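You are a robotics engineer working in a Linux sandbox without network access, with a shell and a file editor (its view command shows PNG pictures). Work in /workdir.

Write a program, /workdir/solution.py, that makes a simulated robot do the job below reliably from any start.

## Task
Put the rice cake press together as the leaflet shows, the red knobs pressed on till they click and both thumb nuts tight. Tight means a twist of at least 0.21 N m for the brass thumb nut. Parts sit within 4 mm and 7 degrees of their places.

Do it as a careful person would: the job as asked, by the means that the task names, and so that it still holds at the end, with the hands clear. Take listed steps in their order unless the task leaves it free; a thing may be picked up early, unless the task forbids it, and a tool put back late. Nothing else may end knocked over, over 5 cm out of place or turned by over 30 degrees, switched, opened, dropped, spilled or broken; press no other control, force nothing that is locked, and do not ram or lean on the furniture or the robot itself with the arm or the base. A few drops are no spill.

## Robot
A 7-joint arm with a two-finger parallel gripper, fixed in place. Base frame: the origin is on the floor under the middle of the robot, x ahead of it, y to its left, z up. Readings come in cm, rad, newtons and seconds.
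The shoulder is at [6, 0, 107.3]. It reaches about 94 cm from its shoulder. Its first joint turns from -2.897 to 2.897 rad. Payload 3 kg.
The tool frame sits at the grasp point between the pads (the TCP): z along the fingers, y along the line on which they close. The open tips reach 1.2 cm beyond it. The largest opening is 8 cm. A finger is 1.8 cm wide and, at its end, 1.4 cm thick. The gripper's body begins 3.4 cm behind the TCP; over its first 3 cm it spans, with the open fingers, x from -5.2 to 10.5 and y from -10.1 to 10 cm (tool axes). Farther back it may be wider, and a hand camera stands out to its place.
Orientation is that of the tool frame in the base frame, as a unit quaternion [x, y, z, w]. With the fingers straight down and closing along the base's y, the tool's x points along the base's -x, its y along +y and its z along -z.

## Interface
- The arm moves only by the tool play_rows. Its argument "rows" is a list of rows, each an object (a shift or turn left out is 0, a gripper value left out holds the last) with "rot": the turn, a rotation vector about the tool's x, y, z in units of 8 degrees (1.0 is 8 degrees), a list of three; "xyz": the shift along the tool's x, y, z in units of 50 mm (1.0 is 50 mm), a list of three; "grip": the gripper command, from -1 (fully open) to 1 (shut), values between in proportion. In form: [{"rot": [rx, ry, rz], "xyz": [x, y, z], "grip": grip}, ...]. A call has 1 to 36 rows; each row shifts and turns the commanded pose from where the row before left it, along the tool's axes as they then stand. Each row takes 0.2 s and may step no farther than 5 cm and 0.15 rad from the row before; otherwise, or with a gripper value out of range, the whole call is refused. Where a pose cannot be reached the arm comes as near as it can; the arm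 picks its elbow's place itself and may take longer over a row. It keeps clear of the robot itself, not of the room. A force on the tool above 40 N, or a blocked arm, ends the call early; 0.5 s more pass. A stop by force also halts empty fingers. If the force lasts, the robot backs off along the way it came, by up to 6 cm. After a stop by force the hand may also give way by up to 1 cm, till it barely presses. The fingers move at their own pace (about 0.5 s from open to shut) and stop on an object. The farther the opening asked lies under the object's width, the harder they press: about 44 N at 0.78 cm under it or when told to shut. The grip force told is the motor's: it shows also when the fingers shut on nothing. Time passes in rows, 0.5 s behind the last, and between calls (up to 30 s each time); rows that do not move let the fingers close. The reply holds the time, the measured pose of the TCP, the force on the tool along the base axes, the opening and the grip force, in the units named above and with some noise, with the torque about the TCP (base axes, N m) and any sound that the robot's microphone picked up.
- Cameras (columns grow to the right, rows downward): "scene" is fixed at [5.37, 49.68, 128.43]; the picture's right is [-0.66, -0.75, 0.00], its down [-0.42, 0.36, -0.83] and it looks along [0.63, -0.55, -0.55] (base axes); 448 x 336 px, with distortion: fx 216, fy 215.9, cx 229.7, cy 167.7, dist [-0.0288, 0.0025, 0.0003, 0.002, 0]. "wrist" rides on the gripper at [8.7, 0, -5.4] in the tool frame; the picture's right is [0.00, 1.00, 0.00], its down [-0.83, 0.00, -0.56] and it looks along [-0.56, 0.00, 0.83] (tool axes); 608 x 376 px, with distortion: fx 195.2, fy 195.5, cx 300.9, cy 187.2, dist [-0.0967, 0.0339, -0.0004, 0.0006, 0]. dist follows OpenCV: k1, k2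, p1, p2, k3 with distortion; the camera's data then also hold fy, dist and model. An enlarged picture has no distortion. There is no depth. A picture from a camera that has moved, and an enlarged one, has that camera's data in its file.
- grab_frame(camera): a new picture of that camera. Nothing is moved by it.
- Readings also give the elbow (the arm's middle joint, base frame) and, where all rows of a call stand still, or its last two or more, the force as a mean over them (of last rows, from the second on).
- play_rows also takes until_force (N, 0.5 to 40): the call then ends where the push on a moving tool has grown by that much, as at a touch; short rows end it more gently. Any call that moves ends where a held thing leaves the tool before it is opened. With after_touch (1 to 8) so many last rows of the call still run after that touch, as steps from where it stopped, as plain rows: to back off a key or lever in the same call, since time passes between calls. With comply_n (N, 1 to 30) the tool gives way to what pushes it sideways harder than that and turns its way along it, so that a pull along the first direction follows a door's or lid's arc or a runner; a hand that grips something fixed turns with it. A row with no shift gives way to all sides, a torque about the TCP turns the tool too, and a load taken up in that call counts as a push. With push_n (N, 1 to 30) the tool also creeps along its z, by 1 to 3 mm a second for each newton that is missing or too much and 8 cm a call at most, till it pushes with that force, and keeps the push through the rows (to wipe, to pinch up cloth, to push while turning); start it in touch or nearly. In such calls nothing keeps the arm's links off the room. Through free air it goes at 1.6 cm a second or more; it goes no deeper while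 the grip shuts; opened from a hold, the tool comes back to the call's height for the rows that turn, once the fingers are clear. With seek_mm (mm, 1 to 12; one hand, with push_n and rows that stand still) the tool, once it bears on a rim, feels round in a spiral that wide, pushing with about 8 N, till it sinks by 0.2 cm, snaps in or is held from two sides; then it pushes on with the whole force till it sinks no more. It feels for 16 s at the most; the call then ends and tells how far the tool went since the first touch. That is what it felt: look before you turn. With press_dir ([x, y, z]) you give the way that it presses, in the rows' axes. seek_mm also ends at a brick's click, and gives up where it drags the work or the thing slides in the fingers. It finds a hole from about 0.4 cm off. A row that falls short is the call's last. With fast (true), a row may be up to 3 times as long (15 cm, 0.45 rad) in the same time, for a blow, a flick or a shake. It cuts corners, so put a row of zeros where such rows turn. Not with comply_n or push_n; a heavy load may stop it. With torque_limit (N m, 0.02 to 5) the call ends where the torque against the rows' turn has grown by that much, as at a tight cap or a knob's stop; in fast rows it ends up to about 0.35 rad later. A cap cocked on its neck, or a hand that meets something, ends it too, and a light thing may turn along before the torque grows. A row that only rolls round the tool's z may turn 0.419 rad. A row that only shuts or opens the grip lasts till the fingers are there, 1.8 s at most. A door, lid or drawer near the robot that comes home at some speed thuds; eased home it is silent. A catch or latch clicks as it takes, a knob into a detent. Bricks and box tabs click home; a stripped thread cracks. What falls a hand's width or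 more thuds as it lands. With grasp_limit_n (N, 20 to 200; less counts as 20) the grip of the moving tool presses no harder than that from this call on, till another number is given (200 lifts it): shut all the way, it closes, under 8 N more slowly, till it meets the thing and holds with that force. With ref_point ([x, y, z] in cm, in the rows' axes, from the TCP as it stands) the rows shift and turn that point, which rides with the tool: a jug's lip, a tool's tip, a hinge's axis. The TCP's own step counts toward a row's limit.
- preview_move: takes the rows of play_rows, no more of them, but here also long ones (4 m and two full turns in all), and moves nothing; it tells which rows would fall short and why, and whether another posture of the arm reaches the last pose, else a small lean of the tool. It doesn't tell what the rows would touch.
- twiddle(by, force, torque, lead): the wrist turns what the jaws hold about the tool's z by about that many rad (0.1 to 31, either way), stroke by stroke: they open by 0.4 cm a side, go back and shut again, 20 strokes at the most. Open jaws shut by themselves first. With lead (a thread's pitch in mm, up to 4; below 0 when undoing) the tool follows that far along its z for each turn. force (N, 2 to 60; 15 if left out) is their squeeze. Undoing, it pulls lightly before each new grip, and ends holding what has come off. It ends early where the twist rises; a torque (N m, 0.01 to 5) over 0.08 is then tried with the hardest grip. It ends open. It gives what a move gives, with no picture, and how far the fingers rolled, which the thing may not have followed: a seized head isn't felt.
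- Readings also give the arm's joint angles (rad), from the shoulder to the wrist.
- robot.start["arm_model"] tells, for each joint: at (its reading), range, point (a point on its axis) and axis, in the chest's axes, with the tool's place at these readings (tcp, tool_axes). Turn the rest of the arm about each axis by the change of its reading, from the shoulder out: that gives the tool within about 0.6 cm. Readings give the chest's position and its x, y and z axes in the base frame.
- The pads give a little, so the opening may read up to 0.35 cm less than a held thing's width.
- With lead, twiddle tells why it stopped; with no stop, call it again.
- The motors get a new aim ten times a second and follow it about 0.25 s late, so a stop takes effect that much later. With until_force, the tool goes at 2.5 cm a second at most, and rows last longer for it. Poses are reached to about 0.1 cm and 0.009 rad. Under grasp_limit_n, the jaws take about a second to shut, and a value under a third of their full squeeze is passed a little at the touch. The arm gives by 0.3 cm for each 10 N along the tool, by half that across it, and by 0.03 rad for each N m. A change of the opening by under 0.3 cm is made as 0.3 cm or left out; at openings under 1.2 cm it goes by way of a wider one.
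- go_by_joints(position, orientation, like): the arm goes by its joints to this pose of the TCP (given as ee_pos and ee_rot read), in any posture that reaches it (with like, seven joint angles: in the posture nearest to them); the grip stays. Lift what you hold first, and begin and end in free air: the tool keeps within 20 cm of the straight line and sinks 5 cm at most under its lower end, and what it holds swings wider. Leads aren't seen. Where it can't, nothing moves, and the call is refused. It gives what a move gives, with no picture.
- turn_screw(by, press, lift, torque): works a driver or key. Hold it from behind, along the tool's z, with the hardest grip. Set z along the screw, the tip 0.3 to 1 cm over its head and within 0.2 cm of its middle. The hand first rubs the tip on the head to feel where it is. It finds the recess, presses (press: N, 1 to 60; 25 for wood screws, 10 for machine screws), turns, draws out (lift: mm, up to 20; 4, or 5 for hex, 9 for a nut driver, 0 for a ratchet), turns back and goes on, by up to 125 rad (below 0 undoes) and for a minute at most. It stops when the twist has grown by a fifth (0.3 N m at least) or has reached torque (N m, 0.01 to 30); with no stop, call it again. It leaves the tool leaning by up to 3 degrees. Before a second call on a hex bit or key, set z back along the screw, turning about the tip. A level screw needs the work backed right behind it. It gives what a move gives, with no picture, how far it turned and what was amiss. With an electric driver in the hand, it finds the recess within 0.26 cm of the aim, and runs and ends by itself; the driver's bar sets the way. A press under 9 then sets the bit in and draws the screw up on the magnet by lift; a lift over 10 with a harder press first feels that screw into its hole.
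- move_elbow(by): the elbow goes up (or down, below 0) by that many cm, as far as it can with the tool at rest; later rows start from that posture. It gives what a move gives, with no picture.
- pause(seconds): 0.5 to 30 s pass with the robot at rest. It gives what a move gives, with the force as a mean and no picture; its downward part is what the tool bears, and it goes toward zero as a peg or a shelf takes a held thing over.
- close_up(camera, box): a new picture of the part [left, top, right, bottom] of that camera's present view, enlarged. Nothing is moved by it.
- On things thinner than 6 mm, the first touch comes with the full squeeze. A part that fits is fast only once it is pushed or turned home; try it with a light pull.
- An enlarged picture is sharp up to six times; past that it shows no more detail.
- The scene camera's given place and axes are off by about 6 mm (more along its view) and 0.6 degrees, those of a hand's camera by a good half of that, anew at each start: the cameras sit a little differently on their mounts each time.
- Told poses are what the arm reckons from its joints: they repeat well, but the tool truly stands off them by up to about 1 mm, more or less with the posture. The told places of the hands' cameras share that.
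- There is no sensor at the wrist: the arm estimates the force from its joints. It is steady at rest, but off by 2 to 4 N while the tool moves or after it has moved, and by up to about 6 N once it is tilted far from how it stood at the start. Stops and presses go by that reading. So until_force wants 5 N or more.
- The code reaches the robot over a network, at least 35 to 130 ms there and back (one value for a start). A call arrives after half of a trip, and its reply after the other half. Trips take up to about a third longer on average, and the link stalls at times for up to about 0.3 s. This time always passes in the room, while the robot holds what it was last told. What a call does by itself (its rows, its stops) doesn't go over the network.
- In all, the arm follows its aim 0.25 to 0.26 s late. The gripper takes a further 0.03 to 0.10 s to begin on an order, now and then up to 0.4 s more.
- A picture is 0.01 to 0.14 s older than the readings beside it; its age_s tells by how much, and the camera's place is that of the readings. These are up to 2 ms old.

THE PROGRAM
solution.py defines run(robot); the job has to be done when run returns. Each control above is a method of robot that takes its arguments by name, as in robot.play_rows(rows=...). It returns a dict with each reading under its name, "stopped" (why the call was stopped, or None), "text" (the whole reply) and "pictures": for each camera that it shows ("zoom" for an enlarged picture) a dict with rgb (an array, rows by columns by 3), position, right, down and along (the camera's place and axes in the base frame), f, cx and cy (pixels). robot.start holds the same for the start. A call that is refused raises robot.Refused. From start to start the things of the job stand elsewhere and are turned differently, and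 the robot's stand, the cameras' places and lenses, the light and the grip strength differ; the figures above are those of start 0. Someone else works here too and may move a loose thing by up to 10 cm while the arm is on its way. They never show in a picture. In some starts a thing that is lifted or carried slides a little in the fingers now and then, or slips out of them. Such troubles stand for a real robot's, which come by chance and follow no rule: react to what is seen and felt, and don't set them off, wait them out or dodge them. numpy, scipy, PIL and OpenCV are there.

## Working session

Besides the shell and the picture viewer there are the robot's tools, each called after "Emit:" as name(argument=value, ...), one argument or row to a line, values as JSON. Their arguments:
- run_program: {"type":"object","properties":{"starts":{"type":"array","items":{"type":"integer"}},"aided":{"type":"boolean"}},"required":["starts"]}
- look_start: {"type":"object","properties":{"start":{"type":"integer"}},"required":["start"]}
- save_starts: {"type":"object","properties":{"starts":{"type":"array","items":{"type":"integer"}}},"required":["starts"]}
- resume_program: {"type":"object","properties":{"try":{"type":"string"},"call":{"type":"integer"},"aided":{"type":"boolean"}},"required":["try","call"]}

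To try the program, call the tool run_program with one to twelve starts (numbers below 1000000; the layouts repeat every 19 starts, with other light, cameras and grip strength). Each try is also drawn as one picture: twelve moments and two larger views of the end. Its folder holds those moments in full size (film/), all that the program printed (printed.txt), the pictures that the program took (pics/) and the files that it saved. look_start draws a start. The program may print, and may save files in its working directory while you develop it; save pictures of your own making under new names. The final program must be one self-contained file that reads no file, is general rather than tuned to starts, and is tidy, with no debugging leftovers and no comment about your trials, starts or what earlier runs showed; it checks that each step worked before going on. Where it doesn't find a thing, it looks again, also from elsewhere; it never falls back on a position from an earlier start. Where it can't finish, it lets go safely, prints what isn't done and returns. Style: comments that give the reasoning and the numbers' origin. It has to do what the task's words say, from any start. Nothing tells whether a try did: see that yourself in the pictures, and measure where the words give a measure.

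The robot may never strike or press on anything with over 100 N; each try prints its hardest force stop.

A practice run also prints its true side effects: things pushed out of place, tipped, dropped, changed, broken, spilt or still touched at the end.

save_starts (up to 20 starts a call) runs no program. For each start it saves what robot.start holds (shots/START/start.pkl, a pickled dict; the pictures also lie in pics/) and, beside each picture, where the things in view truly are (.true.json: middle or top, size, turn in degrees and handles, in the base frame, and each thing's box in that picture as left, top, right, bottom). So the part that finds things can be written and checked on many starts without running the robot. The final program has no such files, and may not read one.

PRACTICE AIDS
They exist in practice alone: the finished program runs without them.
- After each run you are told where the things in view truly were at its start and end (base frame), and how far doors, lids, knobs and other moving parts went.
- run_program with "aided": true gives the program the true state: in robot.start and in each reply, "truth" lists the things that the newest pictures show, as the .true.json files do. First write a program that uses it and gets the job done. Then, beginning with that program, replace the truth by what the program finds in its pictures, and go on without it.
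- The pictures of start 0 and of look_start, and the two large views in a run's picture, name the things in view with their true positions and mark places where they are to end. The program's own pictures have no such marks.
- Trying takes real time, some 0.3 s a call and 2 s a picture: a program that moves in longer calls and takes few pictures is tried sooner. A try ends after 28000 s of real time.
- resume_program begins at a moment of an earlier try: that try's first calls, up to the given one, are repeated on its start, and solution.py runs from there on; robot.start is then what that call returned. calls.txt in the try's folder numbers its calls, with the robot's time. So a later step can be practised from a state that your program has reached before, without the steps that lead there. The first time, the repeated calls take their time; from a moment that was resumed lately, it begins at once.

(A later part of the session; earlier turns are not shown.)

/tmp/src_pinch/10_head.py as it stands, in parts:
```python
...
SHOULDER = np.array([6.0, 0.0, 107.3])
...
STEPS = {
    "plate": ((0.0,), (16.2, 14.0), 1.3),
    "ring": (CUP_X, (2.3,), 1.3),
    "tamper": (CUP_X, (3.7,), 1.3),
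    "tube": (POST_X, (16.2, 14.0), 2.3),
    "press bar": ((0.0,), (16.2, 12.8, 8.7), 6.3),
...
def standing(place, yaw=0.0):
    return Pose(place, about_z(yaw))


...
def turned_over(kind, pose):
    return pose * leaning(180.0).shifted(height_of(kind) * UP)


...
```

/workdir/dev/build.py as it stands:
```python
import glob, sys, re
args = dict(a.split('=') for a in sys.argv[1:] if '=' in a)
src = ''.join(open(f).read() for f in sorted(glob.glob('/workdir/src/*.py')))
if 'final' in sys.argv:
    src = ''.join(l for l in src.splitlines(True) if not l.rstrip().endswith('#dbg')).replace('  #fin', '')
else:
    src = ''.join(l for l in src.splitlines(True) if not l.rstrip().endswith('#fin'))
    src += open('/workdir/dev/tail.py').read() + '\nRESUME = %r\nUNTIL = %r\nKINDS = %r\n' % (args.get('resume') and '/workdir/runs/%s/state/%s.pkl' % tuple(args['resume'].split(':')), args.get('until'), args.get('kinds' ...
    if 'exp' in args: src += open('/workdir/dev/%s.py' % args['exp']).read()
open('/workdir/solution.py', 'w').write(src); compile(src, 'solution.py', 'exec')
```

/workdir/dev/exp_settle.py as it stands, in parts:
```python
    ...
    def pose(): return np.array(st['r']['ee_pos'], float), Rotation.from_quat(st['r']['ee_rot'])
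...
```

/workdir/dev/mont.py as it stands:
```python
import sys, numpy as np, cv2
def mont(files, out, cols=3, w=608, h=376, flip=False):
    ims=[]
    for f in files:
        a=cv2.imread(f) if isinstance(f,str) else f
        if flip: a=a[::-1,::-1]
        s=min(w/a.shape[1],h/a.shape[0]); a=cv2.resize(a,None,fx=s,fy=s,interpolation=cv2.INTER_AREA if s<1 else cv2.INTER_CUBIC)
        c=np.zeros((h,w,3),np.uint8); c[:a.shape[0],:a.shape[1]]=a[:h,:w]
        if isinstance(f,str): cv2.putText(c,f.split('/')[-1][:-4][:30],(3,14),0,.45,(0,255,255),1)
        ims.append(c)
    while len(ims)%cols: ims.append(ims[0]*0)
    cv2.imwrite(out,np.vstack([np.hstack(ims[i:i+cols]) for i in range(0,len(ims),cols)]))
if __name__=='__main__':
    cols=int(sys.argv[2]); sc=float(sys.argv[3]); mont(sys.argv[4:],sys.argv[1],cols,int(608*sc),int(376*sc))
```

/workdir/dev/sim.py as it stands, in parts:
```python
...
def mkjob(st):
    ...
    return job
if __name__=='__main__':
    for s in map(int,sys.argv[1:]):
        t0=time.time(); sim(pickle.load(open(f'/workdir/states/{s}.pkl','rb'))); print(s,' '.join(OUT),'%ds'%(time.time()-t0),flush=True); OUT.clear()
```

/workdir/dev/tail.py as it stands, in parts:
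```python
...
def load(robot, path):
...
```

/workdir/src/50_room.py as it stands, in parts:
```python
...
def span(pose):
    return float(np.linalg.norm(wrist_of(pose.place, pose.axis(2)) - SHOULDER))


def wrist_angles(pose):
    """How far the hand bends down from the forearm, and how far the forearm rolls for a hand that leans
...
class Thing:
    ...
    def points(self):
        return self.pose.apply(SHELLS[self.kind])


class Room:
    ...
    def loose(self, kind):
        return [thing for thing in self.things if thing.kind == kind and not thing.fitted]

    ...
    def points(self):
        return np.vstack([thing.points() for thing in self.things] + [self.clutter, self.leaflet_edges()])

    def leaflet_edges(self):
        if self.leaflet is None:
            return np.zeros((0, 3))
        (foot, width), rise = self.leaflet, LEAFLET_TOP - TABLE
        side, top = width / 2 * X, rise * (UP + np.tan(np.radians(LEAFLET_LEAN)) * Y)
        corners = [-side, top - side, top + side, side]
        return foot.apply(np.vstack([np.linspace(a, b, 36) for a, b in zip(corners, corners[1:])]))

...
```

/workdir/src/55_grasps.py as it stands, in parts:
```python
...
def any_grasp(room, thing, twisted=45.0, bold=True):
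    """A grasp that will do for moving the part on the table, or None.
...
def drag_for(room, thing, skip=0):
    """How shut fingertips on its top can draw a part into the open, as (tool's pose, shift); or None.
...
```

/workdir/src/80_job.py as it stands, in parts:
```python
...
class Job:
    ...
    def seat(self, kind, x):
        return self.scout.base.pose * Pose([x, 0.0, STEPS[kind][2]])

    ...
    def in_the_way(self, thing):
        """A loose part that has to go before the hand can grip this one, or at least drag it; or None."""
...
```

```bash
cd /workdir; cat src/45_find.py src/47_fallen.py; grep -n "def far_hole_shown" -A22 src/40_fit.py
```

```text
# ---------------------------------------------------------------- finding things

def slab_guesses(plan, kind):
    """Poses at which a flat part may lie in a plan taken at about the height of its top."""
    length, width = SLABS[kind][:2]
    if kind == "top bar":
        return top_bar_guesses(plan)
    if kind == "plate":
        mask = plan.closed(plan.coloured("green"), 0.6)
    elif kind == "press bar":
        mask = plan.opened(plan.closed(plan.brassy(), 0.3), 0.6)
    else:
        mask = plan.opened(plan.neutral(), 2.5)
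    return [standing(at_height(middle, TABLE), yaw) for middle, yaw, a, b, area in plan.patches(mask)
            if abs(a - length) < 5 and abs(b - width) < 0.4 * width and area > 0.6 * length * width]


def top_bar_guesses(plan):
    """Its wood is much like the table's, so it is known by two dark holes with a redder strip between."""
    bright = plan.around(plan.bright, 0, 0.25)
    dark = 1 - bright / (cv2.erode(bright, plan.kernel(0.7, 0.9)) + 0.02)
    red = np.clip(plan.hue(RED), -0.2, 0.3)
    holes = plan.peaks(dark * (plan.around(plan.wood(), 0.7, 0.9) > 0.5), 0.5, 1.0)
    guesses = []
    for (a, _), (b, _) in itertools.combinations(holes, 2):
        if abs(flat_distance(a, b) - 2 * POST_X[1]) < 0.7:
            across = heading(bearing(b - a) + 90)
            left, strip, right = (plan.sample(red, np.linspace(a, b, 30) + y * across) for y in (-2.2, 0, 2.2))
            contrast = np.percentile(strip - np.minimum(left, right), 20)
            if contrast > 0.025:
                guesses.append(standing(at_height((a + b) / 2, TABLE), bearing(b - a)))
    return guesses


def best_fit(views, kind, guesses, least):
    """The pose of a flat part, from the guess that its edges bear out best, or None."""
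    fits = [fit([view for view in views if view.holds(guess.place)], kind, guess, (0, 1, 5),
                shifts_in(guess.axis(0), guess.axis(1), 1.5, 0.25), 0.25, (0.5, 0.25, 0.12)) for guess in guesses]
    pose, support = max(fits, key=lambda found: found[1], default=(None, 0.0))
    log("slab", kind, [round(f[1], 2) for f in fits])  #dbg
    return pose if support > least else None


def find_table(plan):
    """The outline of the wooden top, which the things on it may cut into several patches."""
    outlines = cv2.findContours(plan.opened(plan.wood(), 2.0), cv2.RETR_EXTERNAL, cv2.CHAIN_APPROX_SIMPLE)[0]
    large = [outline for outline in outlines if cv2.contourArea(outline) * plan.step ** 2 > 150]
    return (plan.corner[:2] + cv2.convexHull(np.vstack(large))[:, 0] * plan.step).astype(np.float32)


def depth_in(outline, place):
    return cv2.pointPolygonTest(outline, (float(place[0]), float(place[1])), True)


def find_leaflet(plan, base, table):
    """The foot of the white sheet that stands on the table, as a pose with y toward its back, and its width."""
    on_base = (np.abs(base.inv().apply(plan.points)[..., :2]) < np.array(SLABS["base"][:2]) / 2 + 0.7).all(-1)
    table_cells = ((table - plan.corner[:2]) / plan.step).astype(np.int32)
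    on_table = cv2.fillConvexPoly(np.zeros(on_base.shape, np.uint8), table_cells, 1)
    printed = plan.seen & ~plan.wood() & ~on_base & (on_table > 0) & (plan.around(plan.neutral(), 0, 4.0) > 0.2)
    paper = plan.opened(ndimage.binary_fill_holes(printed), 2.6)
    outlines = cv2.findContours(paper, cv2.RETR_EXTERNAL, cv2.CHAIN_APPROX_NONE)[0]
    outline = max(outlines, key=cv2.contourArea, default=None)
    if outline is None or cv2.contourArea(outline) * plan.step ** 2 < 100:
        return None
    points = np.array([plan.point(*cell) for cell in outline[:, 0]])
    # The foot is the straight stretch of the outline that lies foremost.
    backs = [heading(base.yaw + 90 + turn) for turn in np.arange(-50, 50, 0.5)]
    back = max(backs, key=lambda back: (points @ back < (points @ back).min() + 0.5).sum())
    foot = points[points @ back < (points @ back).min() + 0.7]
    along = foot @ np.cross(back, UP)
    # Rounding the mask took 1 cm off each end; what is short of the sheet's 41 cm may lie on either side.
    width = np.ptp(along) + 2.0
    middle = (foot[along.argmin()] + foot[along.argmax()]) / 2
    middle += back * (np.median(foot @ back) - middle @ back)
    return standing(at_height(middle, TABLE), bearing(back) - 90), max(width, 82.0 - width)


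def find_strange(plan, known):
    """Places where the table is not bare, other than next to the `known` points."""
    places = plan.points[::5, ::5][plan.opened(plan.seen & ~plan.wood(), 0.4)[::5, ::5] > 0]
    return places[cKDTree(known[:, :2]).query(places[:, :2])[0] > 3.0]


def find_clutter(plan, strange, table):
    """Points on the tape dispenser, which is under 8 cm high: large red patches and what is joined to them."""
    outlines = cv2.findContours(plan.opened(plan.hue(RED) > 0.35, 0.8), cv2.RETR_EXTERNAL, cv2.CHAIN_APPROX_NONE)[0]
    places = red = np.array([plan.point(*cell) for outline in outlines for cell in outline[::12, 0]
                             if cv2.contourArea(outline) * plan.step ** 2 > 25]).reshape(-1, 3)
    strange = strange[[depth_in(table, place) > 1.0 for place in strange]][::2]
    for _ in range(6):
        places = np.vstack([red, strange[cKDTree(places).query(strange)[0] < 4.5]])
    return np.array([at_height(place, TABLE + z) for place in places for z in (2.0, 5.0, 8.0)]).reshape(-1, 3)


def ring_score(plan):
    # The wall mirrors the table; only the rim shows, as a thin pale circle round a dark floor.
    white = plan.image @ WHITE
    rim = cv2.morphologyEx(white, cv2.MORPH_TOPHAT, plan.kernel(0, 0.35))
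    circle = plan.around(np.clip(rim / 0.12, 0, 1), 2.3 - 0.1, 2.3 + 0.1)
    return circle * (plan.around(white, 0, 1.7) < 0.2)


def tamper_score(plan):
    white = plan.neutral() & (plan.bright > 0.8)
    inside, outside = plan.around(white, 0.6, 2.0), plan.around(white, 2.5, 3.1)
    return (inside - outside) * (plan.around(plan.bright, 0.6, 2.0) > 1.15 * plan.around(plan.bright, 2.5, 3.1))


def tube_score(plan):
    # The mouth is a pale ring round a dark bore.
    pale = np.clip(plan.image @ WHITE / 0.25, 0, 1) * (plan.hue(GREEN) < 0.45)
    bore = plan.around(plan.bright, 0, 0.3) / (plan.around(plan.bright, 0.55, 0.75) + 0.02)
    steel = plan.around(plan.brassy(), 0.55, 1.0) < 0.4
    return (plan.around(pale, 0.55, 0.75) - 0.7 * plan.around(pale, 1.1, 1.5)) * (bore < 0.5) * steel


def knob_score(plan):
    red = plan.coloured("red")
    return plan.around(red, 0, 1.1) - 2 * plan.around(red, 1.9, 2.5) - plan.around(plan.neutral(), 1.9, 2.5) / 2


def nut_score(plan):
    brass = plan.brassy()
    return plan.around(brass, 0.6, 1.4) - 2 * plan.around(brass, 2.0, 2.5)


# round parts: how many there are, their score, and the height of what it looks for
ROUND = {"ring": (4, ring_score, 2.4), "tamper": (4, tamper_score, 1.3), "tube": (2, tube_score, 10.5),
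         "knob": (4, knob_score, 1.0), "nut": (2, nut_score, 1.2)}


def find_round(view, kind, foot, middle, half, possible):
    """The upright round parts of a kind that a view shows at `possible` places, as (place, score)."""
    _, score, height = ROUND[kind]
    above = view.place[2] - foot - height
    step = float(np.clip(above / view.focal[0], 0.06, 0.13))
    plan = Plan([view], middle, foot + height, half, step)
    whole = plan.around(plan.seen, 0, 2.5 if kind in ("ring", "tamper") else 1.5) > 0.97
    for place, value in plan.peaks(score(plan) * whole, 0.4, 2.0):
        if possible(place):
            # Colours alone mislead: a nut that mirrors a lamp looks like a tube's mouth, but for its edges.
            place = at_height(place, foot)
            pose, support = fit([view], kind, standing(place), (0, 1), shifts_in(X, Y, 0.5, 0.1), 0.1, (0.2, 0.1))
            if support + 0.4 * value > 0.84:
                yield (place if kind in ("ring", "tube") else pose.place), support


# ---------------------------------------------------------------- parts that have fallen

def turned_outline(kind, eye):
    """The edges of a round part that show from any side: outlines, and sharp corners that face the eye."""
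    section = np.array(SECTIONS[kind])
    runs = np.roll(section, -1, axis=0) - section
    normals = runs[:, ::-1] * [1, -1] / np.linalg.norm(runs, axis=1, keepdims=True)
    edges = []
    for (radius, z), before, after, run in zip(section, np.roll(normals, 1, axis=0), normals, runs):
        if radius > 0 and before[0] * after[1] > before[1] * after[0]:
            circle = rim(radius, z)
            sight = eye - circle[:, 0]
            sight = np.stack([(sight * circle[:, 2]).sum(1), sight[:, 2]], 1)
            first, second = sight @ before > 0, sight @ after > 0
            edges.append(circle[(first != second) | (first & (before @ after < 0.5))])
        if after[0] > 0.99:
            edges.append(flanks(radius, z + 0.1, z + run[1] - 0.1, eye))
    edges = np.vstack(edges)
    # Each line of sight is followed for 6 cm through a map of the section, with cells of 0.2 mm.
    solid = cv2.fillPoly(np.zeros((600, 150), np.uint8), [(50 * section + [0, 25]).astype(np.int32)], 1)
    solid = cv2.erode(solid, np.ones((5, 5)))
    sight = eye - edges[:, 0]
    sight /= np.linalg.norm(sight, axis=1, keepdims=True)
    rays = edges[:, :1] + np.arange(0.1, 6.0, 0.1)[:, None] * sight[:, None]
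    cells = np.stack([np.hypot(rays[..., 0], rays[..., 1]), rays[..., 2] + 0.5], -1) * 50
    return edges[~sample(solid, cells).any(1)]


def box_outline(kind, eye):
    """The edges of a flat part that show from any side."""
    *size, holes = SLABS[kind]
    half, middle, axes = np.array(size) / 2, size[2] / 2 * UP, np.eye(3)
    edges = []
    for (along, i, j), a, b in itertools.product(((0, 1, 2), (1, 2, 0), (2, 0, 1)), (-1, 1), (-1, 1)):
        if a * (eye - middle)[i] > half[i] or b * (eye - middle)[j] > half[j]:
            out = a * axes[i] + b * axes[j]
            centre, run = middle + half * out, half * axes[along]
            edges.append(straight(centre - run, centre + run, out, spacing=0.6 if along == 0 else 0.25))
    return np.vstack(edges + [rim(radius, size[2] * (eye[2] > 0), x=x) for x, radius in holes])


def edge_ways(image):
    """The edges in a picture, as vectors at twice their angle, so that light-to-dark and dark-to-light add up."""
    image = cv2.GaussianBlur(image, (0, 0), 0.8)
    dx, dy = (np.atleast_3d(cv2.Sobel(image, cv2.CV_32F, *order, scale=1 / 8)) for order in ((1, 0), (0, 1)))
    xx, yy, xy = ((a * b).sum(2, keepdims=True) for a, b in ((dx, dx), (dy, dy), (dx, dy)))
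    return np.dstack([xx - yy, 2 * xy]) / (xx + yy + 0.06 ** 2)         # soft shadows change by less than 0.06 a pixel


def edge_field(view, kind, grain):
    """The edges on and round all that has a part's colour, blurred by 2 mm."""
    colour = cv2.GaussianBlur(view.coloured(COLOURS[kind]).astype(np.float32), (0, 0), 0.08 / grain)
    near = np.clip(4 * cv2.GaussianBlur(colour, (0, 0), 0.13 / grain), 0.2, 1.0)[..., None]
    ways = edge_ways(view.image) * near
    if kind == "nut":                       # its knurls would drown its outline
        ways = 0.2 * ways + edge_ways(colour)
    return cv2.GaussianBlur(ways, (0, 0), 0.22 / grain)


def ways_to_lie(kind, yaw):
    """Turns of a part so close together that its far end moves by about 8 mm from one to the next."""
    if kind in SLABS:
        angles = itertools.product(yaw + np.arange(-6, 7, 2), np.arange(-28, 29, 4), (-20, 0, 20, 90))
        return Rotation.from_euler("ZYX", list(angles), degrees=True)
    step = min(np.degrees(0.8 / np.linalg.norm(SHELLS[kind] - height_of(kind) / 2 * UP, axis=1).max()), 20.0)
    leans = [lean for lean in np.linspace(0, 180, 2 * int(90 / step) + 1) if lean < 91 or kind not in REVERSIBLE]
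    angles = [(around, lean) for lean in leans
              for around in np.linspace(0, 360, 1 + int(360 * np.sin(np.radians(lean)) / step), endpoint=False)]
    return Rotation.from_euler("ZY", angles, degrees=True)


def hole_shown(views, knob):
    """How well the views agree that a knob has its dark hole at its foot; its outline is alike either way up."""
    rings = np.array([rim(radius, 0.0)[:, 0] for radius in (0.1, 0.2, 0.6, 0.7)])
    agree = 0.0
    for view, (end, hollow) in itertools.product(views, ((knob, 1), (turned_over("knob", knob), -1))):
        sight = end.place - view.place
        red = view.colours(end.apply(rings))[..., 0]
        squarely = max(sight @ end.axis(2) / np.linalg.norm(sight), 0.0) ** 2
        agree += hollow * squarely * (0.8 - red[:2].mean() / red[2:].mean())
    return agree


def find_fallen(views, kind, floor, others):
    """The pose of a part that lies anyhow within 3 cm of the pose `floor` and up to 4 cm over it, and its support.

    A bar lies about along the floor's x. The `others` of its kind are passed over.
    """
    fields = [edge_field(view, kind, view.grain(floor.place)) for view in views]
    ticks = np.arange(-3.0, 3.1, 0.4)
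    shifts = np.array(list(itertools.product(ticks, ticks, np.arange(-2.0, 2.1, 0.5))), np.float32)
    tries = []
    for turn in ways_to_lie(kind, floor.yaw):
        pose = Pose(floor.place, turn)
        pose = pose.shifted(at_height(floor.place - middle_of(kind, pose), 2.0 - turn.apply(SHELLS[kind])[:, 2].min()))
        score = np.zeros(len(shifts))
        for view, field in zip(views, fields):
            trace = Trace(view, "fallen " + kind, pose)
            some = slice(None, None, len(trace.points) // 50 + 1)
            points, pixels, (x, y) = pose.apply(trace.points[some])[:, None], trace.pixels[some], trace.across[some].T
            if len(points) > 10:
                slopes = (view.project(points + np.eye(3)) - view.project(points - np.eye(3))).astype(np.float32) / 2
                found = sample(field, pixels[:, None].astype(np.float32) + shifts @ slopes)
                score += ((x * x - y * y) @ found[..., 0] + 2 * x * y @ found[..., 1]) / len(points)
        for other in others:
            apart = np.linalg.norm(middle_of(kind, pose) + shifts - middle_of(kind, other.pose), axis=1)
            score[apart < 0.7 * width_of(kind)] = 0
        tries.append((score.max(), pose.shifted(shifts[score.argmax()])))

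    def refined(pose):
        free = range(6 if kind in SLABS else 5)
        pose, support = fit(views, "fallen " + kind, pose, free, reaches=(0.45, 0.3, 0.15, 0.1, 0.1))
        apart = [np.linalg.norm(middle_of(kind, pose) - middle_of(kind, other.pose)) for other in others]
        return pose, support * (min(apart, default=np.inf) > 1.0)

    fits = [refined(pose) for _, pose in sorted(tries, key=lambda found: -found[0])[:12]]
    if kind not in SLABS:                   # most parts land as they stood, and steel shows little of its wall then
        for z in (0.0, SLABS["holder"][2]):
            pose, _ = fit(views, kind, floor.shifted(z * UP), (0, 1), shifts_in(X, Y, 3.0, 0.15), 0.15, (0.3, 0.15))
            fits.append(refined(pose))
    for _ in range(2):                      # a glint may pass for an edge; so the fit is also begun beside it
        pose, support = max(fits, key=lambda found: found[1])
        fits += [refined(pose.shifted(by)) for by in 0.5 * np.vstack([np.eye(3), -np.eye(3)])]
    pose, support = max(fits, key=lambda found: found[1])
    if kind in REVERSIBLE:
        return pose if pose.axis(2)[2] > 0 else turned_over(kind, pose), support
    return max((pose, support), refined(turned_over(kind, pose)),
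               key=lambda found: found[1] + (hole_shown(views, found[0]) / 2 if kind == "knob" else 0.0))


def strips(plan, field, kind):
    """The places and yaws at which a bar covers more of a field than lies beside it, with their scores."""
    length, width = SLABS[kind][:2]
    ticks = np.arange(-int(length / 2 / plan.step) - 5, int(length / 2 / plan.step) + 6) * plan.step
    cells = np.stack([*np.meshgrid(ticks, ticks), np.zeros((len(ticks),) * 2)], -1)
    scores = []
    for yaw in range(0, 180, 3):
        along, across = np.abs(cells @ heading(yaw)) - length / 2, np.abs(cells @ heading(yaw + 90)) - width / 2
        on, beside = (along < 0) & (across < 0), (along < 0) & (np.abs(across - 1.0) < 0.7)
        kernel = on / on.sum() - beside / beside.sum()
        scores.append(cv2.filter2D(field.astype(np.float32), -1, kernel.astype(np.float32)))
    for place, score in plan.peaks(np.max(scores, axis=0), 0.2, 8.0):
        yield standing(at_height(place, TABLE), 3 * np.argmax([plan.sample(each, [place]) for each in scores])), score


def suspects(room, views, kind):
    """Poses on the table near which something of a part's colour lies that is none of the known things,
    each with a score of up to 1."""
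    found = []
    for view in views:
        plan = Plan([view], view.place, TABLE + 1.5, 45.0, 0.25 if kind in SLABS else 0.15)

        def cells(points):
            """Where points show in the plan."""
            sight = points - view.place
            hits = view.place + sight * (plan.corner[2] - view.place[2]) / sight[:, 2:]
            return np.rint((hits - plan.corner)[:, :2] / plan.step).astype(np.int32)

        free = np.zeros(plan.seen.shape, np.uint8)
        cv2.fillConvexPoly(free, cells(np.insert(room.table, 2, TABLE, axis=1)), 1)
        if room.leaflet is not None:
            cv2.fillConvexPoly(free, cv2.convexHull(cells(room.leaflet_edges())), 0)
        known = [thing.points() for thing in room.things if COLOURS[thing.kind] == COLOURS[kind]]
        for cell in cells(np.vstack([room.clutter, *known])):
            cv2.circle(free, cell.tolist(), 1, 0, -1)
        field = plan.coloured(COLOURS[kind]) * cv2.erode(free, plan.kernel(0, 0.9)) * plan.seen
        if kind in SLABS:
            sights = strips(plan, field, kind)
        else:
            # How far the part reaches from its middle, and the least area (cm2) that it shows in the open
            radius, area = {"ring": (2.7, 3.0), "tamper": (3.5, 10.0), "tube": (5.0, 10.0)}.get(kind, (1.5, 3.0))
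            field = field if kind == "ring" else plan.opened(field, 0.2)
            shown = plan.around(field, 0, radius) * np.pi * radius ** 2 / area
            sights = [(standing(at_height(place, TABLE)), min(score, 1.0))
                      for place, score in plan.peaks(shown, 0.2, radius + 1)]
        # Of several sights of one thing, the fullest and steepest places it best.
        found += [(pose, score - flat_distance(pose.place, view.place) / 200) for pose, score in sights
                  if room.leaflet_gap(pose.place) > 0 and flat_distance(pose.place, SHOULDER) < 95]
    kept = []
    for pose, score in sorted(found, key=lambda sight: -sight[1]):
        if all(flat_distance(pose.place, other.place) > 3.5 for other, _ in kept):
            kept.append((pose, score))
    return kept
189:def far_hole_shown(view, kind, pose):
190-    """Whether a bar's far hole is within 8 mm of its place; the long edges fit wherever it lies along itself."""
191-    top, radius = height_of(kind), SLABS[kind][3][0][1]
192-    x = -np.copysign(POST_X[1], pose.inv().apply(view.place)[0])
193-    shifts = shifts_in(4 * pose.axis(0), pose.axis(1), 0.2, 0.025)[:, None]
194-    inside, outside = (view.colours(pose.apply(rim(r, top, x=x)[:, 0]) + shifts) @ BRIGHT
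195-                       for r in (0.6 * radius, radius + 0.55))
196-    log("far hole", kind, (np.percentile(inside, 80, axis=1) / (np.percentile(outside, 20, axis=1) + 0.01)).min().round(2), view.holds(pose.apply(rim(radius + 0.55, top, x=x)[:, 0])).mean())  #dbg
197-    # A hole has up to 0.55 of the brightness round it, any other place 0.7 and more.
198-    return bool((np.percentile(inside, 80, axis=1) < 0.68 * np.percentile(outside, 20, axis=1)).any())
199-
200-
201-def calibrate(views, mount, plate):
202-    """Finds how the camera sits on the hand from pictures of the resting plate taken all round it.
203-
204-    Returns the mount, the plate's pose and the support of the worst picture.
205-    """
206-    basis = np.eye(6)[[0, 1, 5]]
207-
208-    def placed(x):
209-        for view in views:
210-            view.camera = view.tool * mount.nudged(x[:6])
211-        return plate.nudged(x[6:] @ basis)
```

```bash
cd /workdir; python3 dev/build.py; cd dev; cat lib.py; (timeout 560 python3 sim.py 0 1 2 3 4 5 6 7 8 9 > /tmp/simA.txt 2>&1 &) ; timeout 560 python3 sim.py 10 11 12 13 14 15 16 17 18 > /tmp/simB.txt 2>&1; sleep 5; cat /tmp/simA.txt /tmp/simB.txt
```

```text
import glob, pickle, sys, os, json, time
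sys.path.insert(0,'/workdir/dev')
from truth import truth
from mont import mont
log=lambda *a: print(*a)
for f in sorted(glob.glob('/workdir/src/*.py')): exec(compile(open(f).read(),f,'exec'),globals())
np.set_printoptions(suppress=True,linewidth=200,precision=3)
S=[0,1,3,4,5,7,8,9,11,14,15,18]
M0=Pose([8.66,0,-5.37],Rotation.from_matrix(np.array([[0,1,0],[-.827,0,-.5622],[-.5622,0,.827]]).T))
def survey(s): return pickle.load(open(f'/workdir/runs/010_start{s}/survey.pkl','rb'))
def frame(s):
    g=[t for t in truth(s) if 'green' in t['name']][0]; c=np.array(g['centre']); y=g['yaw']+90
    if heading(y)@c<0: y+=180
    return c,wrap(y)
def show(img): return (img*np.array([160,120,76])).clip(0,255).astype(np.uint8)[...,::-1].copy()
def mkview(p,r,mount,wood):
    t=told_pose(p)*M0.inv()
    if r is not None: t=Pose(r['ee_pos'],t.turn)
    return View(p,t*mount,wood,t)
def overlay(v,kind,pose,k=1):
    im=show(v.image); im=cv2.resize(im,None,fx=k,fy=k,interpolation=cv2.INTER_CUBIC); t=Trace(v,kind,pose)
    for p in t.pixels: cv2.circle(im,tuple(np.round((p+.5)*k-.5).astype(int).tolist()),1,(255,0,255),-1)
    return im
def unslim(d):
    v=View.__new__(View); v.__dict__.update(d); v.image=d['image'].astype(np.float32)/80
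    v.camera=Pose(d['camera'][0],Rotation.from_quat(d['camera'][1])); v.tool=Pose(d['tool'][0],Rotation.from_quat(d['tool'][1])); return v
def views(run,tag,i=0): return [unslim(d) for d in pickle.load(open(sorted(glob.glob(f'/workdir/runs/{run}/views/*{tag}*.pkl'))[i],'rb'))]
def UN(p): return Pose(p[0],Rotation.from_quat(p[1]))
def state(run,name='plate0'): return pickle.load(open(f'/workdir/runs/{run}/state/{name}.pkl','rb'))
def loadfit(f):
    v,kind,p0,p1,s=pickle.load(open(f,'rb')); return unslim(v),kind,UN(p0),UN(p1),s
0 (ring t0 s71.3 tw131 h1.2 o0.0) (ring t-45 s71.1 tw146 h1.2 o1.1) (tamper t-45 s71.2 tw179 h5.2 o0.6) (knob t-22 s66.8 tw187 h0.3 o0.0) (knob t28 s71.4 tw56 h0.3 o0.0) 23s
1 (ring t-22 s70.3 tw162 h1.2 o0.0) 8s
2  6s
3 EARLY:knob 7s
4  7s
5 (ring t-30 s71.0 tw156 h1.2 o0.0) 10s
6 EARLY:knob (knob t-8 s71.0 tw173 h0.3 o0.0) (knob t28 s71.4 tw18 h0.3 o0.0) 7s
7 EARLY:nut (nut t21 s70.2 tw-101 h0.8 o0.0) 11s
8 EARLY:knob EARLY:knob (knob t21 s71.5 tw36 h0.3 o0.0) 7s
10 EARLY:knob EARLY:knob (ring t-15 s71.5 tw147 h1.2 o0.0) 7s
11 (ring t28 s71.5 tw-27 h1.5 o0.6) (nut t-30 s71.5 tw121 h0.5 o0.0) 13s
12  6s
13 EARLY:knob EARLY:nut 10s
14 (tamper t-8 s71.2 tw135 h3.3 o0.0) (tamper t15 s70.7 tw32 h3.3 o0.0) (knob t15 s71.4 tw94 h0.3 o0.0) 7s
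15 (ring t-22 s71.4 tw170 h1.2 o0.0) (ring t-22 s70.5 tw137 h1.2 o1.1) (tamper t34 s69.8 tw33 h3.3 o0.0) 8s
16 (ring t15 s71.4 tw15 h1.2 o0.0) (knob t-22 s68.7 tw38 h0.3 o0.0) 16s
17 (ring t-30 s71.7 tw145 h1.2 o1.1) 18s
18  6s
```

```bash
cd /workdir; cat /tmp/simA.txt | tail -2; ls states; cat > dev/t73b.py <<'E'
from sim import *
st=pickle.load(open('/workdir/states/16.pkl','rb')); job=mkjob(st); r=job.room
print(job.scout.base.pose.place, job.scout.base.pose.yaw, r.leaflet[0].place, r.leaflet[0].yaw)
for k in list(STEPS)[:5]:
    for t,x in zip(r.loose(k),STEPS[k][0]): t.pose=job.seat(k,x); t.fitted=True
kn=r.loose('knob'); print([t.pose.place for t in kn])
kn[0].pose=turned_over('knob',standing([63.5,46.8,73])); kn[0].fallen=True
kn[1].pose=standing([58.8,49.1,73])
for t in kn[:2]:
    g=any_grasp(r,t); print('grasp',None if g is None else (g.place,g.yaw,g.tilt))
    for skip in (0,3,6):
        d=drag_for(r,t,skip); print('drag',None if d is None else (d[0].place,round(d[0].yaw),round(d[0].tilt),d[1],wrist_angles(d[0]),span(d[0])))
    print('in the way',job.in_the_way(t))
E
cd dev; time python3 t73b.py
```

```text
8 EARLY:knob EARLY:knob (knob t21 s71.5 tw36 h0.3 o0.0) 7s
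9 EARLY:knob (knob t-22 s66.8 tw152 h0.3 o0.0) (tamper t34 s71.4 tw34 h5.2 o0.6) (tube t-15 s70.8 tw177 h9.2 o0.0) (tube t-15 s71.0 tw179 h9.2 o0.0) 14s
0.pkl
1.pkl
10.pkl
11.pkl
12.pkl
13.pkl
14.pkl
15.pkl
16.pkl
17.pkl
18.pkl
2.pkl
3.pkl
4.pkl
5.pkl
6.pkl
7.pkl
8.pkl
9.pkl
[46.959 43.574 73.   ] -44.10698954528041 [61.53  53.272 73.   ] -44.10698954528041
[array([52.316, 51.299, 73.   ]), array([64.659, 38.31 , 73.   ]), array([48.4  , 13.484, 73.   ]), array([58.987, 48.708, 73.   ])]
grasp None
drag (array([63.35, 47.06, 76.1 ]), 45, 0, array([ 3.   , -5.196,  0.   ]), array([47.919,  0.   ]), 66.22427246470927)
drag (array([63.288, 47.012, 76.214]), 30, 8, array([ 1.414, -1.414,  0.   ]), array([34.223,  0.   ]), 63.65282533722819)
drag (array([63.24 , 46.95 , 76.214]), 45, 8, array([ 1.732, -1.   ,  0.   ]), array([33.985,  0.   ]), 63.55653577202763)
in the way None
grasp (array([58.8  , 49.1  , 74.614]), 48.00000000000003, -8.000000000000007)
drag None
drag None
drag None
in the way <lib.Thing object at 0x7f35fa503ee0>
real	0m51.766s
user	0m51.309s
sys	0m0.612s
```

```bash
cd /workdir; cat > dev/map.py <<'E'
from sim import *
def draw(room,extra=(),k=5):
    im=np.full((180*k,120*k,3),255,np.uint8)
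    def px(p): return (int(p[0]*k),int((90-p[1])*k))
    cv2.polylines(im,[np.array([px(p) for p in room.table])],True,(60,100,150),2)
    for r in (79,88,95): cv2.circle(im,px(SHOULDER),r*k,(200,200,200),1)
    col={'ring':(150,150,150),'tamper':(200,100,100),'tube':(100,100,100),'knob':(0,0,255),'nut':(0,180,220),'plate':(0,180,0),'press bar':(0,220,220),'top bar':(30,80,150),'base':(220,200,200),'holder':(30,60,100)}
    for t in room.things:
        for p in t.points(): cv2.circle(im,px(p),1,col[t.kind],-1)
    for p in np.vstack([room.clutter,room.leaflet_edges()]): cv2.circle(im,px(p),1,(0,0,0),-1)
    for pts,c in extra:
        for p in pts: cv2.circle(im,px(p),1,c,-1)
    return im
if __name__=='__main__':
    ims=[]
    for s in map(int,sys.argv[1:]):
        job=mkjob(pickle.load(open(f'/workdir/states/{s}.pkl','rb')))
        im=draw(job.room,k=3); cv2.putText(im,str(s),(5,25),0,1,(0,0,0),2); ims.append(im)
    while len(ims)%5: ims.append(ims[0]*0+255)
    cv2.imwrite('/workdir/v/map.png',np.vstack([np.hstack(ims[i:i+5]) for i in range(0,len(ims),5)]))
E
cd dev; python3 map.py 0 1 5 9 10 11 14 15 16 17
```

```text
(no output)
```

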